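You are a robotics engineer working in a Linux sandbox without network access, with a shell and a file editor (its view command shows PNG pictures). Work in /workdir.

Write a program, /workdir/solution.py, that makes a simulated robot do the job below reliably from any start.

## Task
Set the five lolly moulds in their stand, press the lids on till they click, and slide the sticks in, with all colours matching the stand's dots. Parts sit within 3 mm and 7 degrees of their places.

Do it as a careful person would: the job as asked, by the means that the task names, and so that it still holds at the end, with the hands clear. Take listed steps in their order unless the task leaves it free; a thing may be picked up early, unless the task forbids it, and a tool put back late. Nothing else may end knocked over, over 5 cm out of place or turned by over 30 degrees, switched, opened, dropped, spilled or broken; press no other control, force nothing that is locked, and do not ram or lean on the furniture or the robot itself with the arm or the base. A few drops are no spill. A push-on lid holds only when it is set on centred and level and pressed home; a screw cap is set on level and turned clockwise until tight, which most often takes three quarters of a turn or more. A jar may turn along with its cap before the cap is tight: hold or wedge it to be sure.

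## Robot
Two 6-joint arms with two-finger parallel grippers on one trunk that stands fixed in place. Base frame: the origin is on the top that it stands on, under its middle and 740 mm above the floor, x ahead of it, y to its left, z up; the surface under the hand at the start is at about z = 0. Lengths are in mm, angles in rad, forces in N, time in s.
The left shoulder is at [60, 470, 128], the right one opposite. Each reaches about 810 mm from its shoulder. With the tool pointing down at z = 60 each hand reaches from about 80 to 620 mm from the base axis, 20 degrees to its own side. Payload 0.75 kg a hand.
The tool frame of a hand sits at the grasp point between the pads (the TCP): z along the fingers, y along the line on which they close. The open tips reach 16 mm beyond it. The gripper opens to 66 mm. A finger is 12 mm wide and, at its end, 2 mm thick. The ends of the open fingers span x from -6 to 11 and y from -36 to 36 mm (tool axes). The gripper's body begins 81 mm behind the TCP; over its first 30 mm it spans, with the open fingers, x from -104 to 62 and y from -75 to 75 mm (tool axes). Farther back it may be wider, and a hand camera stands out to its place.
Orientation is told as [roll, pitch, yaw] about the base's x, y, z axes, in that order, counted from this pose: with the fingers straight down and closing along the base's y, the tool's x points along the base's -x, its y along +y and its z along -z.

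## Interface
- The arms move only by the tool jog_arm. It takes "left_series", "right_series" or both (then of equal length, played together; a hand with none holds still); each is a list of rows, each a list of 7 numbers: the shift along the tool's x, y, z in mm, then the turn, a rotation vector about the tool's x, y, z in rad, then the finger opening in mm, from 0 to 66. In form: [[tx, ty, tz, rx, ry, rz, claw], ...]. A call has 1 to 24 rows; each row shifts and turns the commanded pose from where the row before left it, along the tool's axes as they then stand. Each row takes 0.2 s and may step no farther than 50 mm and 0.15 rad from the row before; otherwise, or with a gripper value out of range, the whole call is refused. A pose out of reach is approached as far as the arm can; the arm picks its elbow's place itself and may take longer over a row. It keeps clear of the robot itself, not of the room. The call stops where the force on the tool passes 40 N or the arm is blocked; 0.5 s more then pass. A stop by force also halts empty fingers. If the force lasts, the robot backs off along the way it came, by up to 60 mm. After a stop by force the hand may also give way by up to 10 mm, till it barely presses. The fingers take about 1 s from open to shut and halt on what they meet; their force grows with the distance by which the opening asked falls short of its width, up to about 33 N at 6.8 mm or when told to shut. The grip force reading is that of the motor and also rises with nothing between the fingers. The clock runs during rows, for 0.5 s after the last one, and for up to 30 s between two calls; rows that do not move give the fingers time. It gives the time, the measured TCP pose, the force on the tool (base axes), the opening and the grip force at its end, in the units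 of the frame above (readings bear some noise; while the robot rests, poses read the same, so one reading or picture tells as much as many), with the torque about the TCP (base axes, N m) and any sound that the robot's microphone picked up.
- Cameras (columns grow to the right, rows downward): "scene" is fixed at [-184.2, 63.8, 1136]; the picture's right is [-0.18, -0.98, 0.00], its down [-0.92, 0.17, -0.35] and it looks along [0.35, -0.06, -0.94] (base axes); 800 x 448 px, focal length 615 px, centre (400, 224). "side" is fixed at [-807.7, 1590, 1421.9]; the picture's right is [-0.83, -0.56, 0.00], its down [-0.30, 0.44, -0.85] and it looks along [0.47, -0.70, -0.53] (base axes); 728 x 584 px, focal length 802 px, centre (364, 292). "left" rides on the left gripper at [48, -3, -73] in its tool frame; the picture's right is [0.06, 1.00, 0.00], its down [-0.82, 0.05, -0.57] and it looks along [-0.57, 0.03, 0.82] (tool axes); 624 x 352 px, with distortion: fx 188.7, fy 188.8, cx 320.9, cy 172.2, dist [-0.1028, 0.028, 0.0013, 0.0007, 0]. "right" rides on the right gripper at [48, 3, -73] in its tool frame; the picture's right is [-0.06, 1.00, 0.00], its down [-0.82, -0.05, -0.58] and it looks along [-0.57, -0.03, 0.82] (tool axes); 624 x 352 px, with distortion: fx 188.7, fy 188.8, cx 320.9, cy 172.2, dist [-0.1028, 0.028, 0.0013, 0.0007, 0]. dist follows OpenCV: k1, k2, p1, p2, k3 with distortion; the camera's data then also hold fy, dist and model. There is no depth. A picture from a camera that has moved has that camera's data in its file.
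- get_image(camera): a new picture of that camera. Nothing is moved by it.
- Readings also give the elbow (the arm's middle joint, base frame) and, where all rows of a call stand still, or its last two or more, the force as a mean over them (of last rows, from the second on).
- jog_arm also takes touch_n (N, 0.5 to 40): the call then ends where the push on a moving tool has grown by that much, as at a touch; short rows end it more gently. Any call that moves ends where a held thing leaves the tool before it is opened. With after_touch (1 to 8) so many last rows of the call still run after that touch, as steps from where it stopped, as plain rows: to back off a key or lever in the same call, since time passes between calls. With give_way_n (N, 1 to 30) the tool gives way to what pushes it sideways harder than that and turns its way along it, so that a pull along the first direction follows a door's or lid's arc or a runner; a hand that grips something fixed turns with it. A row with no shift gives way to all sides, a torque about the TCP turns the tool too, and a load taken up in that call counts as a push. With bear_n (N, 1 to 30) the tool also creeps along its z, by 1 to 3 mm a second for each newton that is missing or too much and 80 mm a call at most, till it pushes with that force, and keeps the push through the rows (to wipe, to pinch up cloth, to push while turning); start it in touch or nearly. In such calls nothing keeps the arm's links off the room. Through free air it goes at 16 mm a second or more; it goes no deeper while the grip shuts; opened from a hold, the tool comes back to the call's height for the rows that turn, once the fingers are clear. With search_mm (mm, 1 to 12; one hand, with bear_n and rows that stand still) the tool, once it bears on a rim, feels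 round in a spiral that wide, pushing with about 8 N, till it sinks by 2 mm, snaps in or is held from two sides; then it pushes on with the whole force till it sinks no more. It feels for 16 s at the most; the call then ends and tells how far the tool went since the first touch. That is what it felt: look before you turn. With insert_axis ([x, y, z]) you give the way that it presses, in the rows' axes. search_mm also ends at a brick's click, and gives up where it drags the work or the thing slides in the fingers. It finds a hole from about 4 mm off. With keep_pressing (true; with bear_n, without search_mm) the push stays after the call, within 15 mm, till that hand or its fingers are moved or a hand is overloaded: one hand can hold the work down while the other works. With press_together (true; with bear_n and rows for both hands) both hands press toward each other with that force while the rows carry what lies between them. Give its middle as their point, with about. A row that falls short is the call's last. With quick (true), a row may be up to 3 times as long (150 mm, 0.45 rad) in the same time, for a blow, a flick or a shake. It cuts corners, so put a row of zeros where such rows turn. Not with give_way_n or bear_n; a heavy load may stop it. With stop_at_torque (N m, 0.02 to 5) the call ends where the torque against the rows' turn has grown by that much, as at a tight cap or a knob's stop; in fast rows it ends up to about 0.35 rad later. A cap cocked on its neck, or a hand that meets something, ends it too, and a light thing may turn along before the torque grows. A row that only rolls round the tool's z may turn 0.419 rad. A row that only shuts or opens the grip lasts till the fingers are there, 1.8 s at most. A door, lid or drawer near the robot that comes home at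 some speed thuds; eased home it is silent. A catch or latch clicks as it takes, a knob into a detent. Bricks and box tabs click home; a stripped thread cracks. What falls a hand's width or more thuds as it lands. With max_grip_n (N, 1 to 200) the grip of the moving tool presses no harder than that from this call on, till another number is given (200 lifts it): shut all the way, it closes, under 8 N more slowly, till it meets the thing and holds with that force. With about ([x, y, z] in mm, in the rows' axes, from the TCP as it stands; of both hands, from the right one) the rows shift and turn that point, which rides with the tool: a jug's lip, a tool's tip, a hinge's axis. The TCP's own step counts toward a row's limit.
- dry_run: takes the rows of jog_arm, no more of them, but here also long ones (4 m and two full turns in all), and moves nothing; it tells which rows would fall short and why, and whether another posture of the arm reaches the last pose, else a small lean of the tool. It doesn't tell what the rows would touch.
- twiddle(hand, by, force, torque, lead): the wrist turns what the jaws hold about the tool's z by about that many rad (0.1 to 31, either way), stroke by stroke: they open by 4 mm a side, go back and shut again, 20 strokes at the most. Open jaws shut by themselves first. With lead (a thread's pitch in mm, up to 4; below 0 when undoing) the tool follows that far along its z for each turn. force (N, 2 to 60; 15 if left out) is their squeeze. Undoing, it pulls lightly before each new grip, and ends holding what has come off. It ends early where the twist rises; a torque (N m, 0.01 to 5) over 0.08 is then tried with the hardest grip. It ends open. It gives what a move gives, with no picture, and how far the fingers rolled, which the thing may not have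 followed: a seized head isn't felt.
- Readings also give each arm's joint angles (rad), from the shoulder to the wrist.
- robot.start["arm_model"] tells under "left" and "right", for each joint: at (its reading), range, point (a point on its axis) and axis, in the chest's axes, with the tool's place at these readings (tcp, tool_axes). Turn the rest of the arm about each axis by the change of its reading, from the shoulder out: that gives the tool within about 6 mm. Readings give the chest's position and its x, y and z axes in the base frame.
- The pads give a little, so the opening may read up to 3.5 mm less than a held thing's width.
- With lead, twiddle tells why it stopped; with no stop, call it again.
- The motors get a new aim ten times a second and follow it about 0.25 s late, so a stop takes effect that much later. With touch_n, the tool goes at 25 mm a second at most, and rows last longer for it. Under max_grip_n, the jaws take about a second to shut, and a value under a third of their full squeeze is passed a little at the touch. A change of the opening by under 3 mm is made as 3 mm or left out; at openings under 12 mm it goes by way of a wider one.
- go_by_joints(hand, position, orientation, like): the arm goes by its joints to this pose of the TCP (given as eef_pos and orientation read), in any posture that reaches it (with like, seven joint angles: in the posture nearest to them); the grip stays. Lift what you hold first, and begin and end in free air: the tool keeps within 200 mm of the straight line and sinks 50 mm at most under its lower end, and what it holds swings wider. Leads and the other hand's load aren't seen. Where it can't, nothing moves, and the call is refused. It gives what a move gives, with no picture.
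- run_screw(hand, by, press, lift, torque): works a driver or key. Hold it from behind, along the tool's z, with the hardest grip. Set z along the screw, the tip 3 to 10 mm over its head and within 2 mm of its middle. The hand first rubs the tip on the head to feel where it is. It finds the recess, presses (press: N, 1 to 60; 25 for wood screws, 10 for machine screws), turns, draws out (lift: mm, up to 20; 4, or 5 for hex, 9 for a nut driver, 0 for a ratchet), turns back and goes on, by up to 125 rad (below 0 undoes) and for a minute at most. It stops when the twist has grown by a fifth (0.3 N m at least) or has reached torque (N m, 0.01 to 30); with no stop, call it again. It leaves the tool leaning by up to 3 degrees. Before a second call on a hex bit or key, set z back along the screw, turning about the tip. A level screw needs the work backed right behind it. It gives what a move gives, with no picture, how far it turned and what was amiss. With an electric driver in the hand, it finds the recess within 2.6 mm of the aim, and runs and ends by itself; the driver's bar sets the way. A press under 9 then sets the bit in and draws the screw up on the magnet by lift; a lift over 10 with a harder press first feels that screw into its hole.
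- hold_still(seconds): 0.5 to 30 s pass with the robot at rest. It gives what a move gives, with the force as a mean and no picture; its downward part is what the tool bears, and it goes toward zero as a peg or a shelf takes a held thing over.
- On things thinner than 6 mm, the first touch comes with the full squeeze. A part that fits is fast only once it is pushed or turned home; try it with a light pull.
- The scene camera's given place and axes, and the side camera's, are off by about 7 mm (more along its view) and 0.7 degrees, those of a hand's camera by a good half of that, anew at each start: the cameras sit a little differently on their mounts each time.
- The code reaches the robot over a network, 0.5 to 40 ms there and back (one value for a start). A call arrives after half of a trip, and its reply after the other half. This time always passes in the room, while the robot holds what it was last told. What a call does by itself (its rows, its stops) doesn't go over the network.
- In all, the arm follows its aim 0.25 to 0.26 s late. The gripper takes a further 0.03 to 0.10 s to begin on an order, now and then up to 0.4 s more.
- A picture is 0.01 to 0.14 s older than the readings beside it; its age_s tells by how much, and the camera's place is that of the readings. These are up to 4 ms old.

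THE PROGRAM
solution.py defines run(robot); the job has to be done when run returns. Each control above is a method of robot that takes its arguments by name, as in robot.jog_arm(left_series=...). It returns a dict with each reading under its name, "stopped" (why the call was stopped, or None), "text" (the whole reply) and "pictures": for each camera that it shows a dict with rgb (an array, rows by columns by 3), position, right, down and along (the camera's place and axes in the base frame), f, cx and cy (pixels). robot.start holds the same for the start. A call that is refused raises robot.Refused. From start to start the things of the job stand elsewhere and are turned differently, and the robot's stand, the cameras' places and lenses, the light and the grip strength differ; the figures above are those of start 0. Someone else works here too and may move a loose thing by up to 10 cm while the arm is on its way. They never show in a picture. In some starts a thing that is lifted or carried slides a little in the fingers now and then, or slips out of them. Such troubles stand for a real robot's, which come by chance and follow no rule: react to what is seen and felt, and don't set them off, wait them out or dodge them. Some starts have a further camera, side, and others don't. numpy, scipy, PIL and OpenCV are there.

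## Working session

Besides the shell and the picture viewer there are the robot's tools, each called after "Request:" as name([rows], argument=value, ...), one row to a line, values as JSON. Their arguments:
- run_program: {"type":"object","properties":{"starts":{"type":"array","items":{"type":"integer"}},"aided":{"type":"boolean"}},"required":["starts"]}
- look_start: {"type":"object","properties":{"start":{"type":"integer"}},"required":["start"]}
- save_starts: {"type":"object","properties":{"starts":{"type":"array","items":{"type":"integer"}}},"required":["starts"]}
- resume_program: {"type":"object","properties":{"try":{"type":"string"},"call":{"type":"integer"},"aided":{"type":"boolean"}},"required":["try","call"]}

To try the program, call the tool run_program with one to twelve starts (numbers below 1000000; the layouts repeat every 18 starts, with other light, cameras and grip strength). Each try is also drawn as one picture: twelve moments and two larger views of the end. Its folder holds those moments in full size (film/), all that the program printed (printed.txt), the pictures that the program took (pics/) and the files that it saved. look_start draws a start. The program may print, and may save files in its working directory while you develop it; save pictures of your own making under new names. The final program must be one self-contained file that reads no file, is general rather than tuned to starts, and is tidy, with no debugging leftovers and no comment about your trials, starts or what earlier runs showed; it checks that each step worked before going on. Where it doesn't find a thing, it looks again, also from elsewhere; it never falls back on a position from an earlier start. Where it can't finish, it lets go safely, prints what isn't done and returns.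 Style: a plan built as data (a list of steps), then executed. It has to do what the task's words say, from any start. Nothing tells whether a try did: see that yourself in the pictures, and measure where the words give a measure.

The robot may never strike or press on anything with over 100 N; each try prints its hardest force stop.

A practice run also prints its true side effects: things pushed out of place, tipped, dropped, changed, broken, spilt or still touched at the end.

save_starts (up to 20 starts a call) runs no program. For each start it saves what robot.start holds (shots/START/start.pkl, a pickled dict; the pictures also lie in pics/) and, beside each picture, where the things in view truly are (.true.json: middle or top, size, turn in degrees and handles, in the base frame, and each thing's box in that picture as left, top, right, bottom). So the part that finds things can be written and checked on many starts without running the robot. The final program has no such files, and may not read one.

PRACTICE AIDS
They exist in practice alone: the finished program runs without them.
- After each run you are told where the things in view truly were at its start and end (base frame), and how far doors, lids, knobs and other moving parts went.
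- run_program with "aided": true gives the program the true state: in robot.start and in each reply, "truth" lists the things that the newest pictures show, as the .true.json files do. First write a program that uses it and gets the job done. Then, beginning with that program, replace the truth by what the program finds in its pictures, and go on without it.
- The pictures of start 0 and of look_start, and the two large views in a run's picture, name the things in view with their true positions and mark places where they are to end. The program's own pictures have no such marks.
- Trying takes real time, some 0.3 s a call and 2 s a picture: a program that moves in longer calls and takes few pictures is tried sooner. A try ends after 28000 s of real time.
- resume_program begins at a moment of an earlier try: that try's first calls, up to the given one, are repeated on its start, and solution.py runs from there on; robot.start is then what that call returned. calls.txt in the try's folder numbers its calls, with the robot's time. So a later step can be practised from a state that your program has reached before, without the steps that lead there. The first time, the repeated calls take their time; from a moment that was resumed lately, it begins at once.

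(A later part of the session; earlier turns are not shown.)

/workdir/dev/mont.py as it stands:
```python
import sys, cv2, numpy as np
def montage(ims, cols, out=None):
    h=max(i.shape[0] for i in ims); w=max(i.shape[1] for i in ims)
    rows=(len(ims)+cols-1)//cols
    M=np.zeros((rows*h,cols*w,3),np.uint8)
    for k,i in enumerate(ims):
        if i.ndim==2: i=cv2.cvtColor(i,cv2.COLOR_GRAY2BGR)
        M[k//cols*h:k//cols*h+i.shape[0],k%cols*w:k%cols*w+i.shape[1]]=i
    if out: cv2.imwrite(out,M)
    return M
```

View /workdir/v/scenes0.png

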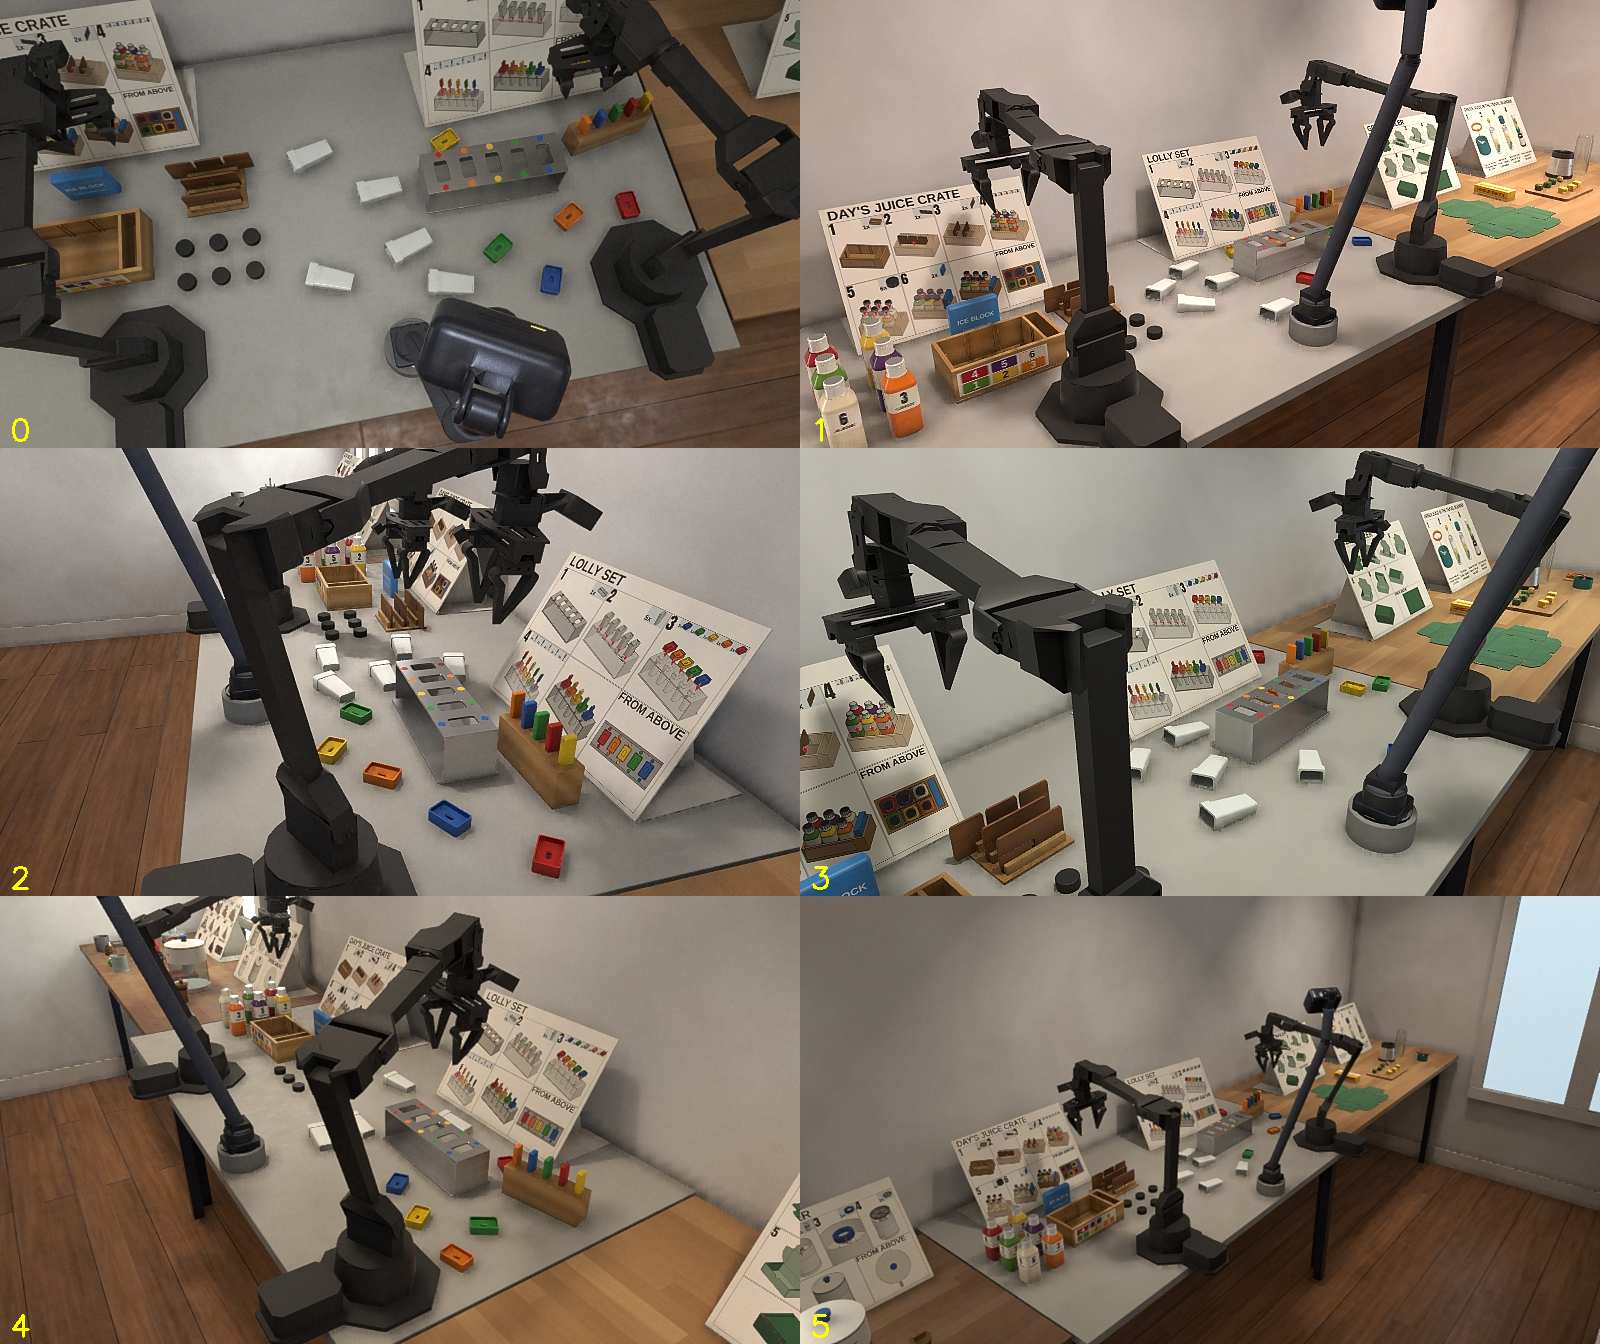

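View /workdir/v/scenes1.png

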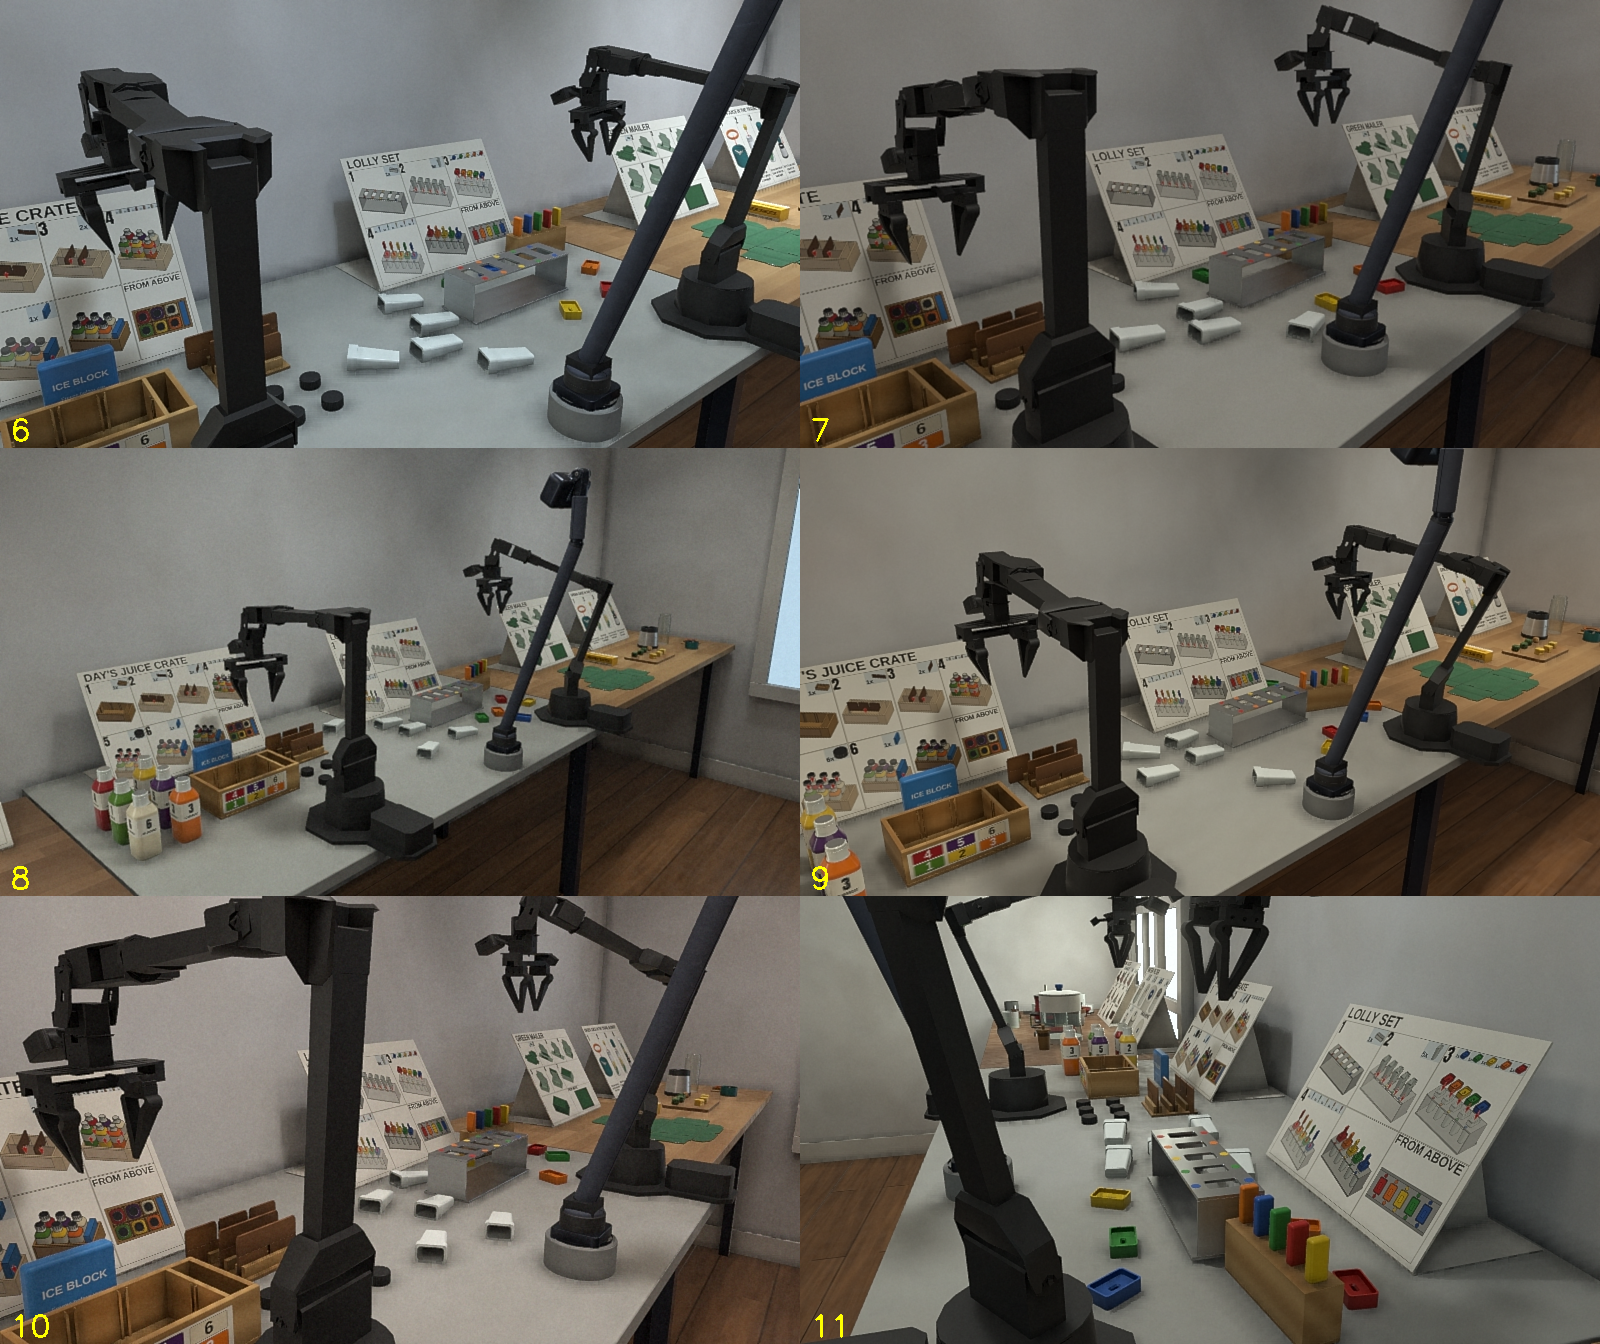

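View /workdir/v/scenes2.png

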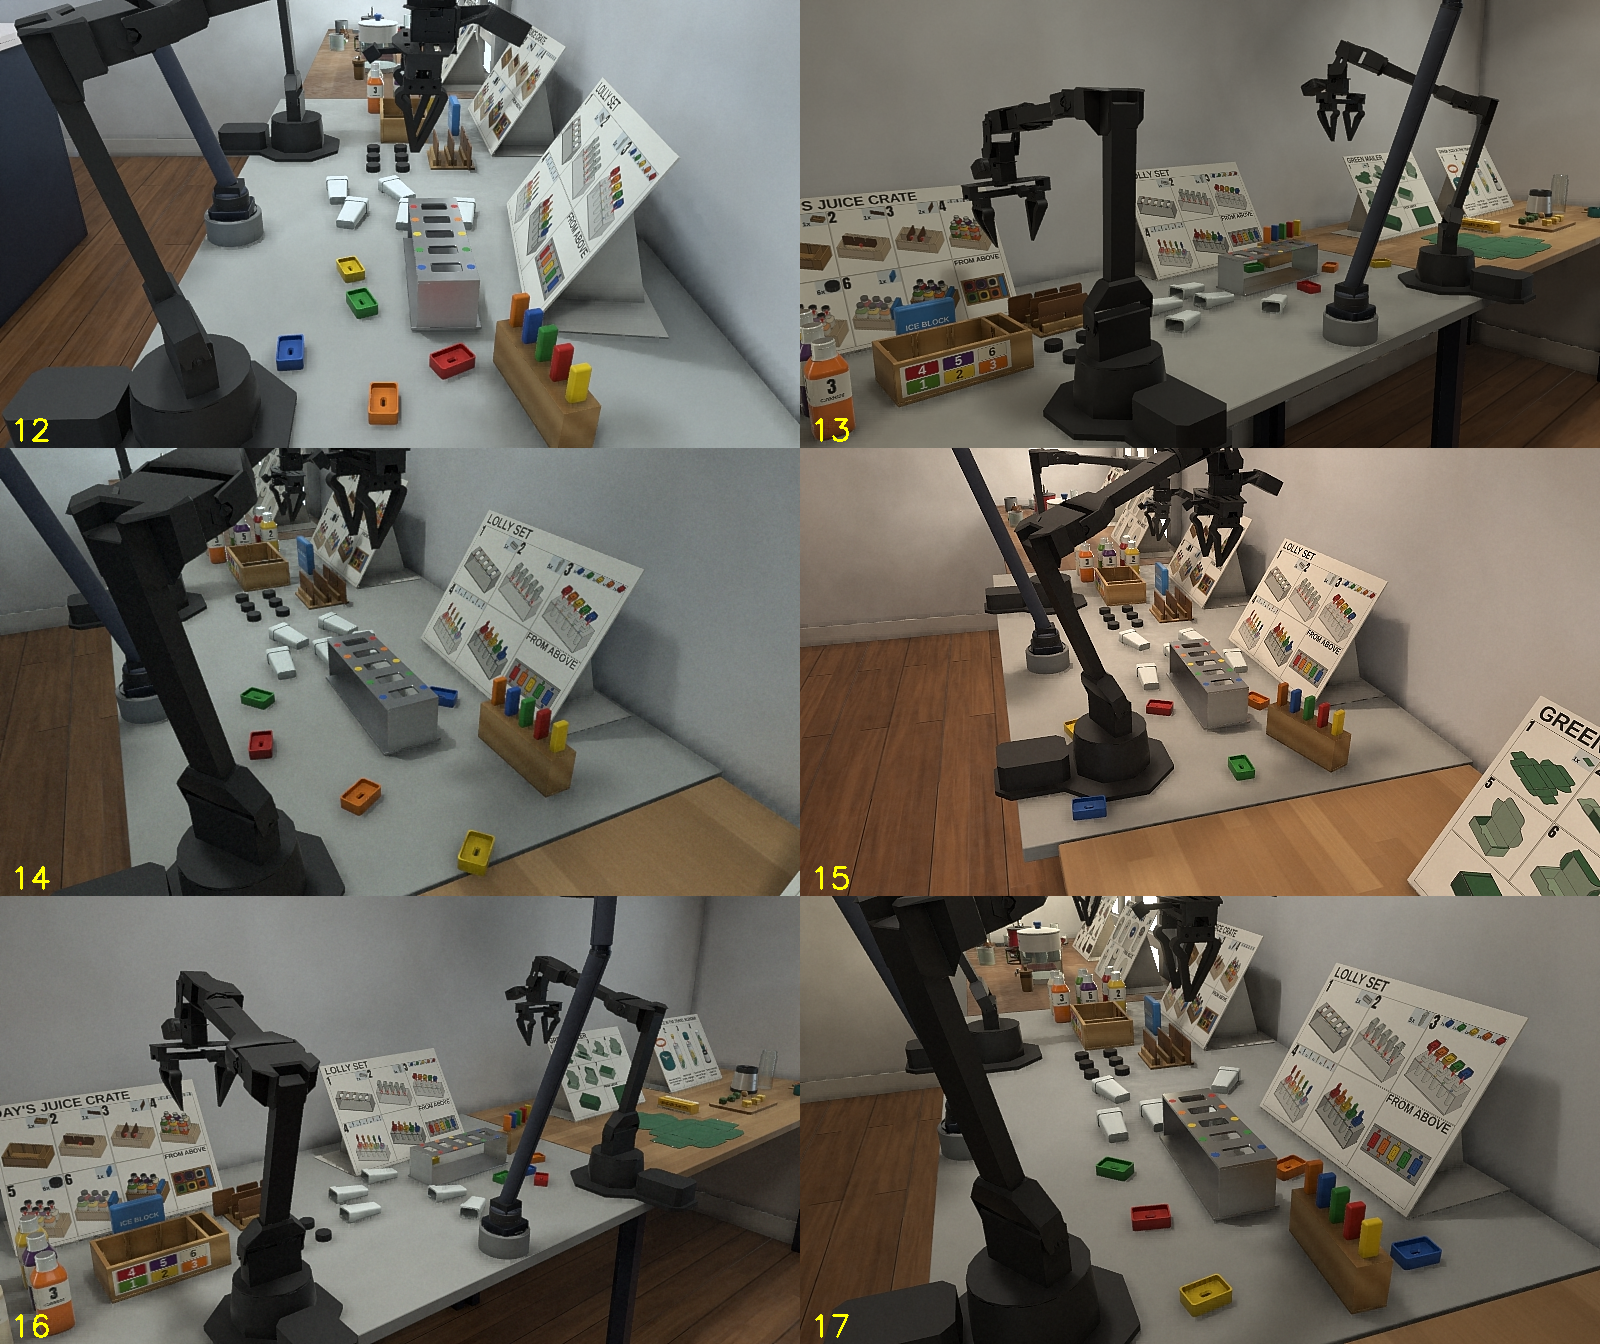

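```bash
cd /workdir; cat > dev/lay.py <<'E'
import json,pickle,sys,numpy as np
for s in range(18):
    th={}
    for c in ['scene','right','left','side']:
        try: d=json.load(open(f'shots/{s}/pics/000_{c}.true.json'))
        except: continue
        for t in d['things']: th[(t['name'],tuple(t['centre']))]=t
    st=pickle.load(open(f'shots/{s}/start.pkl','rb'))
    print('==',s,list(st['pictures']),'L',st['left_eef_pos'],'R',st['right_eef_pos'],'sh',st['arm_model']['right']['point'][1],st['arm_model']['left']['point'][1],st['chest position'])
    for n in sorted(set(k[0] for k in th)):
        print('   ',n,[(int(t['centre'][0]),int(t['centre'][1]),int(t['yaw'])) for k,t in sorted(th.items()) if k[0]==n], set(tuple(t['size']) for k,t in th.items() if k[0]==n))
E
python3 dev/lay.py
```

```text
== 0 ['scene', 'right', 'left', 'side'] L [394.6, 471.2, 228.6] R [344.6, -358.1, 236.5] sh [60.0, -470.0, 0.0] [60.0, 470.0, 0.0] [0.1, -0.0, 127.9]
    ice block [(420, 560, -90)] {(100.0, 22.0, 88.0)}
    lolly mould [(106, -95, 76), (156, 126, 69), (195, -32, 108), (321, 4, 96), (421, 129, 109)] {(28.0, 46.0, 85.0)}
    lolly stick [(352, -407, -78), (359, -440, -78), (366, -473, -78), (373, -506, -78), (380, -540, -78)] {(11.0, 21.0, 103.0)}
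    mould lid [(80, -284, 68), (159, -200, 34), (198, -352, 31), (201, -474, -90), (404, -147, -155)] {(34.0, 52.0, 17.0)}
== 1 ['scene', 'right', 'left', 'side'] L [396.7, 468.9, 286.8] R [375.1, -389.5, 293.4] sh [60.0, -470.0, 0.0] [60.0, 470.0, 0.0] [-0.1, 0.1, 128.0]
    ice block [(420, 560, -90)] {(100.0, 22.0, 88.0)}
    lolly mould [(113, -11, 102), (242, 122, 54), (301, -6, 97), (356, 138, 116), (416, 24, 110)] {(28.0, 46.0, 85.0)}
    lolly stick [(441, -559, -92), (442, -525, -92), (443, -491, -92), (444, -457, -92), (445, -423, -92)] {(11.0, 21.0, 103.0)}
    mould lid [(184, -184, -67), (262, -496, 142), (363, -496, 137), (411, -301, 139), (428, -150, -109)] {(34.0, 52.0, 17.0)}
== 2 ['scene', 'right', 'left', 'side'] L [288.6, 4.6, 233.3] R [309.0, -330.3, 292.0] sh [60.0, -470.0, 0.0] [60.0, 470.0, 0.0] [-0.1, -0.1, 128.1]
    lolly mould [(158, 31, 115), (168, 172, 90), (264, 54, 94), (338, 186, 81), (415, 57, 75)] {(28.0, 46.0, 85.0)}
    lolly stand [(305, -165, -90)] {(270.0, 100.0, 84.0)}
    lolly stick [(405, -243, -86), (407, -277, -86), (409, -311, -86), (411, -345, -86), (414, -379, -86)] {(11.0, 21.0, 103.0)}
    mould lid [(116, -177, 143), (179, -264, 52), (179, -71, -141), (244, -383, -151), (338, -482, 143)] {(34.0, 52.0, 17.0)}
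== 3 ['scene', 'right', 'left', 'side'] L [396.2, 470.3, 291.5] R [283.4, -414.5, 298.6] sh [60.0, -470.0, 0.0] [60.0, 470.0, 0.0] [0.0, -0.1, 127.9]
    lolly mould [(173, -82, 125), (199, 115, 74), (295, 46, 110), (412, 113, 122), (418, -30, 77)] {(28.0, 46.0, 85.0)}
    lolly stick [(389, -490, -92), (390, -456, -92), (391, -422, -92), (392, -388, -92), (393, -354, -92)] {(11.0, 21.0, 103.0)}
    mould lid [(72, -220, 26), (237, -502, 15), (274, -435, 93), (406, -276, 82), (555, -455, 39)] {(34.0, 52.0, 17.0)}
    short divider [(385, 375, -90)] {(107.0, 4.0, 58.0)}
== 4 ['scene', 'right', 'left', 'side'] L [300.1, 470.1, 323.9] R [275.8, -363.6, 331.3] sh [60.0, -470.0, 0.0] [60.0, 470.0, 0.0] [0.1, -0.1, 127.9]
    bottle crate [(330, 560, -90)] {(212.0, 124.0, 66.0)}
    lolly mould [(183, -15, 80), (274, 151, 66), (282, -12, 95), (479, -124, 104), (491, 136, 102)] {(28.0, 46.0, 85.0)}
    lolly stick [(428, -396, -75), (437, -429, -75), (446, -461, -75), (455, -494, -75), (463, -527, -75)] {(11.0, 21.0, 103.0)}
    mould lid [(204, -502, -166), (210, -373, 124), (235, -259, 127), (298, -459, -124), (471, -329, 160)] {(34.0, 52.0, 17.0)}
== 5 ['scene', 'right', 'left', 'side'] L [396.0, 471.0, 292.9] R [273.3, -385.5, 299.2] sh [60.0, -470.0, 0.0] [60.0, 470.0, 0.0] [-0.0, 0.2, 128.1]
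    ice block [(470, 560, -90)] {(100.0, 22.0, 88.0)}
    lolly mould [(160, -56, 119), (173, 118, 83), (292, 137, 81), (305, -12, 77), (392, -14, 104)] {(28.0, 46.0, 85.0)}
    lolly stick [(405, -425, -82), (410, -459, -82), (414, -492, -82), (419, -526, -82), (424, -560, -82)] {(11.0, 21.0, 103.0)}
    mould lid [(213, -171, -163), (225, -497, -88), (254, -426, 166), (332, -561, -33), (544, -445, 66)] {(34.0, 52.0, 17.0)}
== 6 ['scene', 'right', 'left', 'side'] L [395.9, 471.7, 271.7] R [349.9, -468.7, 278.5] sh [60.0, -470.0, 0.0] [60.0, 470.0, 0.0] [0.0, -0.1, 127.8]
    ice block [(470, 560, -90)] {(100.0, 22.0, 88.0)}
    lolly mould [(174, -25, 72), (277, 39, 83), (308, 150, 54), (348, -17, 82), (458, -19, 75)] {(28.0, 46.0, 85.0)}
    lolly stick [(495, -530, -91), (496, -496, -91), (497, -462, -91), (497, -428, -91), (498, -394, -91)] {(11.0, 21.0, 103.0)}
    mould lid [(232, -263, -129), (245, -405, -138), (348, -480, -155), (476, -284, 140), (477, -178, -171)] {(34.0, 52.0, 17.0)}
== 7 ['scene', 'right', 'left', 'side'] L [394.6, 468.2, 201.7] R [287.5, -304.7, 336.3] sh [60.0, -470.0, 0.0] [60.0, 470.0, 0.0] [-0.0, -0.0, 127.8]
    lolly mould [(117, -40, 107), (218, 85, 79), (287, 197, 76), (295, 44, 94), (421, 42, 60)] {(28.0, 46.0, 85.0)}
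    lolly stick [(385, -469, -94), (388, -435, -94), (390, -401, -94), (393, -367, -94), (396, -333, -94)] {(11.0, 21.0, 103.0)}
    mould lid [(112, -314, -19), (150, -157, 81), (190, -354, 69), (420, -93, -94), (516, -446, -137)] {(34.0, 52.0, 17.0)}
    short divider [(385, 375, -90)] {(107.0, 4.0, 58.0)}
== 8 ['scene', 'right', 'left', 'side'] L [394.2, 468.5, 201.8] R [266.9, -323.1, 341.3] sh [60.0, -470.0, 0.0] [60.0, 470.0, 0.0] [0.1, -0.0, 128.2]
    ice block [(470, 560, -90)] {(100.0, 22.0, 88.0)}
    lolly mould [(190, 74, 113), (204, -99, 76), (331, -19, 95), (417, -6, 86), (519, 124, 119)] {(28.0, 46.0, 85.0)}
    lolly stick [(430, -422, -79), (437, -455, -79), (443, -488, -79), (450, -522, -79), (456, -555, -79)] {(11.0, 21.0, 103.0)}
    mould lid [(151, -341, -67), (223, -493, -174), (241, -335, -129), (244, -249, 53), (313, -459, -132)] {(34.0, 52.0, 17.0)}
== 9 ['scene', 'right', 'left', 'side'] L [396.2, 470.3, 276.0] R [293.9, -409.2, 281.9] sh [60.0, -470.0, 0.0] [60.0, 470.0, 0.0] [-0.1, -0.0, 128.1]
    lolly mould [(137, 10, 56), (301, 194, 84), (313, 52, 87), (410, 41, 101), (413, 161, 54)] {(28.0, 46.0, 85.0)}
    lolly stick [(326, -474, -108), (337, -442, -108), (348, -409, -108), (359, -377, -108), (369, -345, -108)] {(11.0, 21.0, 103.0)}
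    mould lid [(156, -205, 23), (204, -277, -103), (230, -416, -60), (253, -508, -47), (547, -408, 127)] {(34.0, 52.0, 17.0)}
    stick holder [(348, -409, -108)] {(166.0, 44.0, 64.0)}
== 10 ['scene', 'right', 'left', 'side'] L [394.1, 469.8, 202.0] R [250.9, -335.4, 364.5] sh [60.0, -470.0, 0.0] [60.0, 470.0, 0.0] [0.1, -0.1, 127.9]
    ice block [(420, 510, -90)] {(100.0, 22.0, 88.0)}
    lolly mould [(151, -50, 113), (194, 87, 117), (284, -62, 99), (385, -22, 109), (411, -173, 69)] {(28.0, 46.0, 85.0)}
    lolly stick [(401, -562, -98), (406, -528, -98), (411, -494, -98), (415, -461, -98), (420, -427, -98)] {(11.0, 21.0, 103.0)}
    mould lid [(113, -605, -56), (189, -369, 70), (246, -536, 126), (311, -566, -1), (402, -364, -120)] {(34.0, 52.0, 17.0)}
== 11 ['scene', 'right', 'left', 'side'] L [300.4, 471.1, 323.6] R [283.9, -308.2, 330.7] sh [60.0, -470.0, 0.0] [60.0, 470.0, 0.0] [-0.1, -0.1, 128.0]
    lolly mould [(217, 33, 77), (235, 190, 79), (299, 56, 83), (409, -42, 79), (410, 172, 89)] {(28.0, 46.0, 85.0)}
    lolly stick [(313, -336, -82), (318, -369, -82), (322, -403, -82), (327, -437, -82), (331, -471, -82)] {(11.0, 21.0, 103.0)}
    mould lid [(157, -343, 124), (183, -240, 172), (186, -104, -120), (408, -415, 174), (410, -271, 65)] {(34.0, 52.0, 17.0)}
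    short divider [(349, 375, -90)] {(107.0, 4.0, 58.0)}
== 12 ['scene', 'right', 'left', 'side'] L [396.4, 469.0, 294.8] R [306.7, -325.3, 301.7] sh [60.0, -470.0, 0.0] [60.0, 470.0, 0.0] [0.1, 0.0, 127.9]
    lolly mould [(177, 168, 94), (210, 59, 75), (302, 169, 120), (318, 50, 79), (424, 52, 81)] {(28.0, 46.0, 85.0)}
    lolly stick [(434, -374, -76), (442, -407, -76), (450, -440, -76), (459, -473, -76), (467, -506, -76)] {(11.0, 21.0, 103.0)}
    mould lid [(145, -351, -175), (215, -142, 21), (236, -239, 22), (266, -446, 178), (355, -373, 118)] {(34.0, 52.0, 17.0)}
    short divider [(399, 375, -90)] {(107.0, 4.0, 58.0)}
== 13 ['scene', 'right', 'left', 'side'] L [394.3, 471.6, 202.3] R [271.5, -319.0, 358.3] sh [60.0, -470.0, 0.0] [60.0, 470.0, 0.0] [0.2, -0.2, 128.0]
    lolly mould [(210, -27, 119), (256, 190, 115), (316, 53, 88), (361, 163, 91), (411, 51, 102)] {(28.0, 46.0, 85.0)}
    lolly stick [(471, -280, -85), (473, -314, -85), (476, -348, -85), (479, -382, -85), (481, -415, -85)] {(11.0, 21.0, 103.0)}
    mould lid [(244, -181, 79), (261, -501, -26), (325, -368, -158), (461, -217, 169), (596, -456, 92)] {(34.0, 52.0, 17.0)}
    short divider [(399, 375, -90)] {(107.0, 4.0, 58.0)}
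== 14 ['scene', 'right', 'left', 'side'] L [394.6, 470.2, 202.5] R [283.6, -308.5, 351.8] sh [60.0, -470.0, 0.0] [60.0, 470.0, 0.0] [0.0, 0.1, 128.1]
    lolly mould [(243, 44, 87), (291, 158, 113), (342, 47, 92), (407, 171, 116), (423, 48, 78)] {(28.0, 46.0, 85.0)}
    lolly stick [(486, -329, -88), (487, -363, -88), (488, -397, -88), (489, -431, -88), (490, -465, -88)] {(11.0, 21.0, 103.0)}
    mould lid [(143, -200, 163), (171, -58, 38), (236, -377, 121), (324, -531, 133), (465, -192, -135)] {(34.0, 52.0, 17.0)}
    short divider [(399, 375, -90)] {(107.0, 4.0, 58.0)}
== 15 ['scene', 'right', 'left', 'side'] L [394.9, 470.0, 202.0] R [269.1, -395.5, 351.8] sh [60.0, -470.0, 0.0] [60.0, 470.0, 0.0] [-0.1, -0.1, 128.0]
    ice block [(420, 510, -90)] {(100.0, 22.0, 88.0)}
    lolly mould [(207, -154, 84), (229, 73, 112), (306, -47, 91), (382, 42, 111), (432, -124, 85)] {(28.0, 46.0, 85.0)}
    lolly stick [(394, -452, -71), (405, -485, -71), (416, -517, -71), (427, -549, -71), (439, -581, -71)] {(11.0, 21.0, 103.0)}
    mould lid [(1, -589, -96), (18, -339, -165), (195, -296, -119), (273, -552, 178), (399, -323, -155)] {(34.0, 52.0, 17.0)}
== 16 ['scene', 'right', 'left', 'side'] L [300.1, 469.1, 317.9] R [347.9, -485.6, 324.0] sh [60.0, -470.0, 0.0] [60.0, 470.0, 0.0] [0.1, 0.1, 128.1]
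    lolly mould [(155, -70, 121), (251, -78, 79), (291, 143, 87), (390, 109, 84), (436, -15, 82)] {(28.0, 46.0, 85.0)}
    lolly stick [(381, -421, -74), (391, -454, -74), (400, -487, -74), (410, -519, -74), (419, -552, -74)] {(11.0, 21.0, 103.0)}
    mould lid [(172, -324, -144), (238, -338, -6), (239, -260, 2), (284, -429, -17), (448, -189, 1)] {(34.0, 52.0, 17.0)}
    stick holder [(400, -487, -74)] {(166.0, 44.0, 64.0)}
== 17 ['scene', 'right', 'left', 'side'] L [299.6, 469.0, 313.5] R [287.0, -305.4, 318.1] sh [60.0, -470.0, 0.0] [60.0, 470.0, 0.0] [-0.1, -0.2, 127.9]
    bottle crate [(330, 560, -90)] {(212.0, 124.0, 66.0)}
    lolly mould [(237, -24, 90), (270, 143, 108), (321, -10, 90), (419, -15, 103), (503, 114, 53)] {(28.0, 46.0, 85.0)}
    lolly stick [(408, -553, -93), (409, -519, -93), (411, -485, -93), (412, -451, -93), (414, -417, -93)] {(11.0, 21.0, 103.0)}
    mould lid [(208, -171, -134), (225, -321, -100), (243, -492, -79), (463, -260, -73), (512, -507, -92)] {(34.0, 52.0, 17.0)}
```

```bash
cd /workdir; python3 -c "
import sys; sys.path.insert(0,'dev')
from mont import *
def z(s,c,x0,y0,x1,y1,k): return cv2.resize(cv2.imread(f'shots/{s}/pics/000_{c}.png')[y0:y1,x0:x1],None,fx=k,fy=k,interpolation=cv2.INTER_CUBIC)
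montage([z(2,'scene',490,90,790,390,3),z(11,'scene',460,90,760,390,3)],2,'v/card.png')
montage([z(2,'scene',290,170,600,440,3),z(12,'scene',270,160,610,448,3)],2,'v/parts.png')
"
```

```text
(no output)
```

View /workdir/v/card.png

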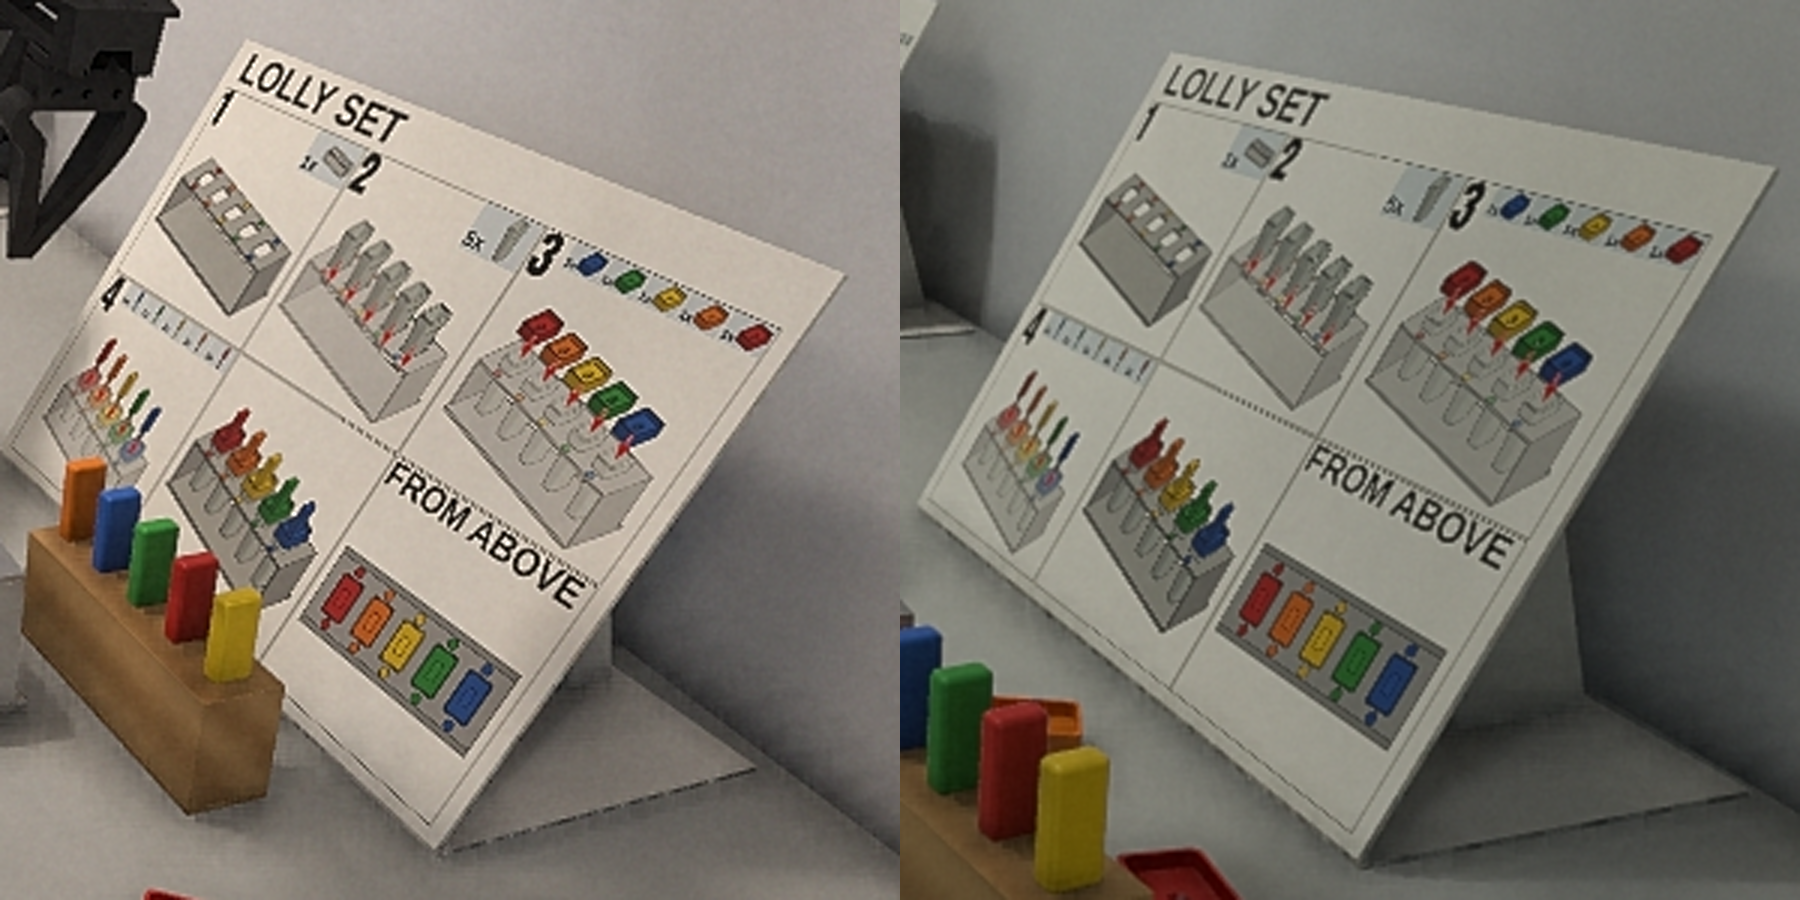

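View /workdir/v/parts.png

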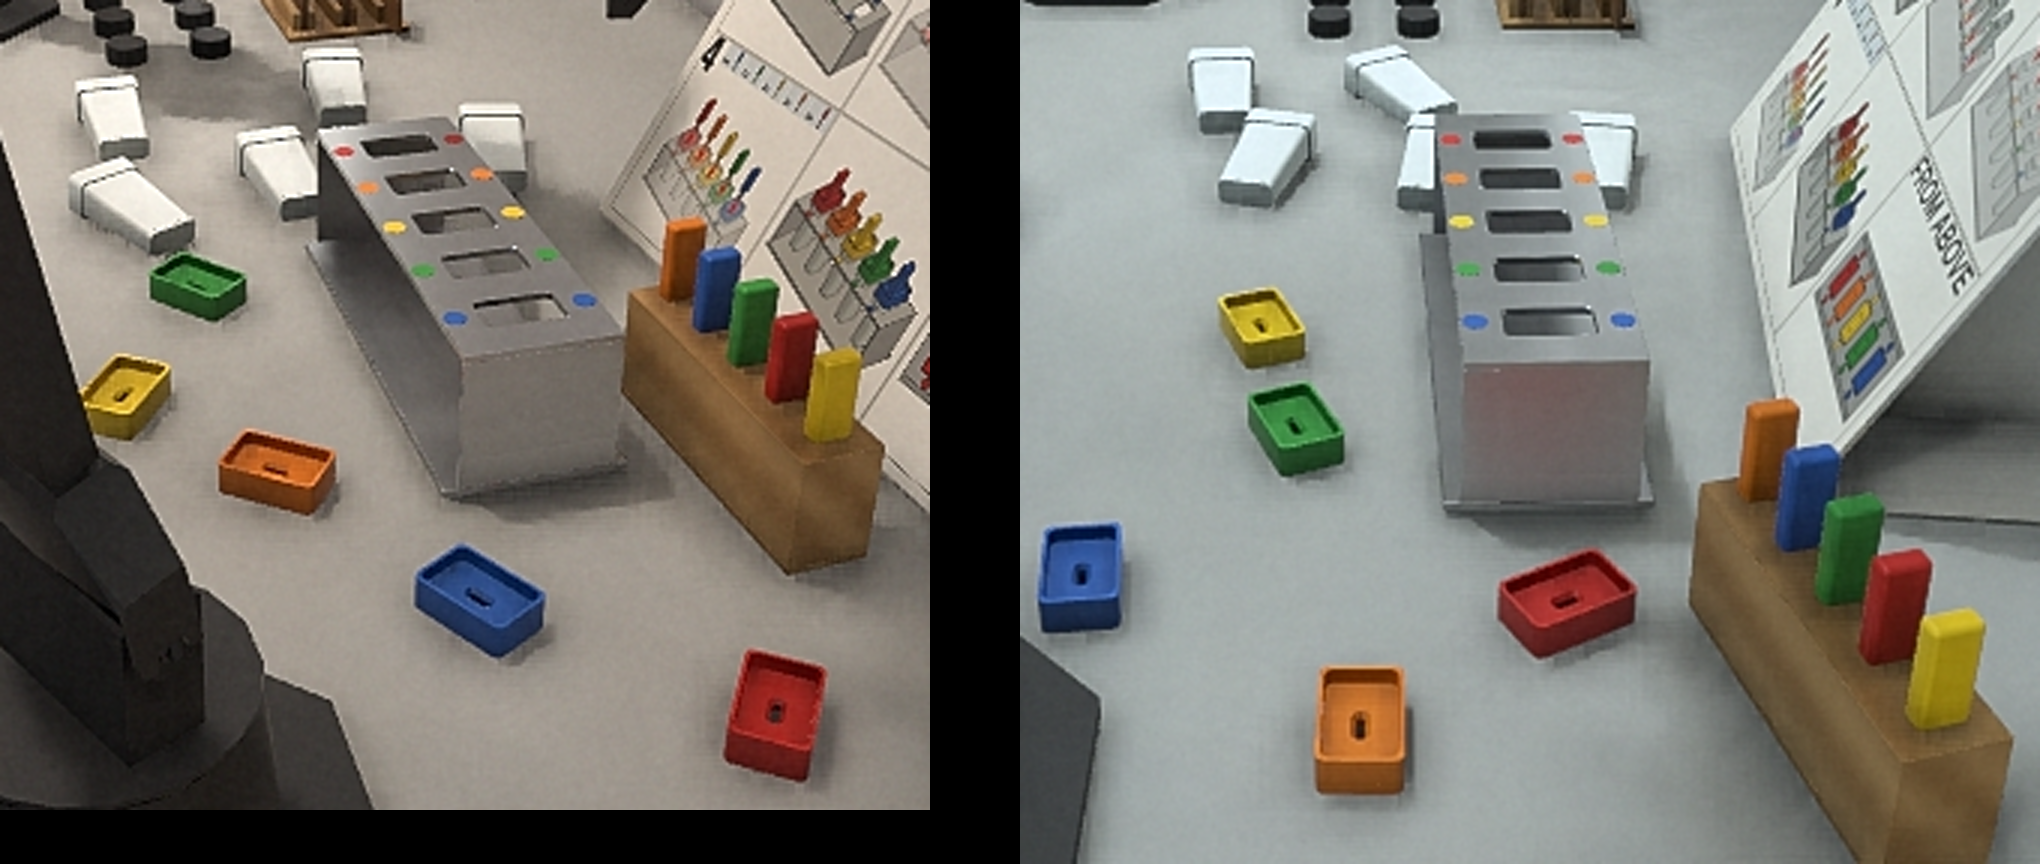

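Request:
look_start(start=2)

```text
clock: 0.0
left_eef_pos: [288.6, 4.6, 233.3]
left_orientation: [0.021, 0.011, -0.007]
left_wrist_force: [0.2, -1.1, 0.0]
left_moment: [0.05, 0.05, 0.0]
left_width: 66.0
left_grip_force: 0.0
left_joint angles: [1.114, 0.813, 0.0, 0.265, 0.0, 2.087, 1.107]
left_elbow: [174.0, 237.8, 290.9]
right_eef_pos: [309.0, -330.3, 292.0]
right_orientation: [-0.011, 0.015, 0.0]
right_wrist_force: [-0.3, -0.1, 1.4]
right_moment: [-0.02, -0.01, 0.03]
right_width: 66.0
right_grip_force: 0.1
right_joint angles: [0.513, -0.213, 0.0, 1.588, -0.002, 1.784, 0.511]
right_elbow: [56.1, -472.1, 434.0]
chest position: [-0.1, -0.1, 128.1]
chest axes: [[1.0, 0.0, 0.0], [0.0, 1.0, 0.0], [0.0, 0.0, 1.0]]
pictures: runs/002_start2/pics/000_scene.png, runs/002_start2/pics/000_right.png, runs/002_start2/pics/000_left.png, runs/002_start2/pics/000_side.png
```

```bash
cd /workdir; python3 -c "
import sys; sys.path.insert(0,'dev')
from mont import *
ims=[]
for s in range(0,12):
    i=cv2.imread(f'shots/{s}/pics/000_right.png'); cv2.putText(i,str(s),(10,340),0,1,(0,255,255),2); ims.append(i)
montage(ims,3,f'v/rights.png')
import pickle
for s in range(18):
    st=pickle.load(open(f'shots/{s}/start.pkl','rb'))
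    p=st['pictures']['right']; print(s,p['f'],p['fy'],p['cx'],p['cy'],p['dist'],p['rgb'].shape, st['pictures']['scene']['position'], st['pictures']['scene']['f'])
"
```

```text
0 188.7 188.8 320.9 172.2 [-0.1028  0.028   0.0013  0.0007  0.    ] (352, 624, 3) [-184.2   63.8 1136. ] 615.4
1 188.7 188.8 320.9 172.2 [-0.1028  0.028   0.0013  0.0007  0.    ] (352, 624, 3) [-739.   885.1  661.1] 615.4
2 188.7 188.8 320.9 172.2 [-0.1028  0.028   0.0013  0.0007  0.    ] (352, 624, 3) [  14.1 -952.8  515. ] 576.8
3 188.7 188.8 320.9 172.2 [-0.1028  0.028   0.0013  0.0007  0.    ] (352, 624, 3) [-295.   753.8  584.3] 615.4
4 188.7 188.8 320.9 172.2 [-0.1028  0.028   0.0013  0.0007  0.    ] (352, 624, 3) [ -321.2 -1141.8   732.8] 615.4
5 188.7 188.8 320.9 172.2 [-0.1028  0.028   0.0013  0.0007  0.    ] (352, 624, 3) [-967.8 1639.2 1077.2] 615.4
6 188.7 188.8 320.9 172.2 [-0.1028  0.028   0.0013  0.0007  0.    ] (352, 624, 3) [-448.7  657.   522.4] 615.4
7 188.7 188.8 320.9 172.2 [-0.1028  0.028   0.0013  0.0007  0.    ] (352, 624, 3) [-448.2  775.7  461.3] 615.4
8 188.7 188.8 320.9 172.2 [-0.1028  0.028   0.0013  0.0007  0.    ] (352, 624, 3) [-812.4 1283.6  641.6] 615.4
9 188.7 188.8 320.9 172.2 [-0.1028  0.028   0.0013  0.0007  0.    ] (352, 624, 3) [-645.3  888.3  648.6] 615.4
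10 188.7 188.8 320.9 172.2 [-0.1028  0.028   0.0013  0.0007  0.    ] (352, 624, 3) [-266.6  822.8  387.5] 615.4
11 188.7 188.8 320.9 172.2 [-0.1028  0.028   0.0013  0.0007  0.    ] (352, 624, 3) [  79.5 -929.5  384.8] 611.8
12 188.7 188.8 320.9 172.2 [-0.1028  0.028   0.0013  0.0007  0.    ] (352, 624, 3) [ 259.9 -978.3  500.5] 596.0
13 188.7 188.8 320.9 172.2 [-0.1028  0.028   0.0013  0.0007  0.    ] (352, 624, 3) [-655.5  937.3  426.9] 615.4
14 188.7 188.8 320.9 172.2 [-0.1028  0.028   0.0013  0.0007  0.    ] (352, 624, 3) [  22.  -951.3  525.6] 575.6
15 188.7 188.8 320.9 172.2 [-0.1028  0.028   0.0013  0.0007  0.    ] (352, 624, 3) [  -96.1 -1374.9   596.9] 615.4
16 188.7 188.8 320.9 172.2 [-0.1028  0.028   0.0013  0.0007  0.    ] (352, 624, 3) [-744.   849.9  603.1] 615.4
17 188.7 188.8 320.9 172.2 [-0.1028  0.028   0.0013  0.0007  0.    ] (352, 624, 3) [   62.7 -1008.    467.4] 615.4
```

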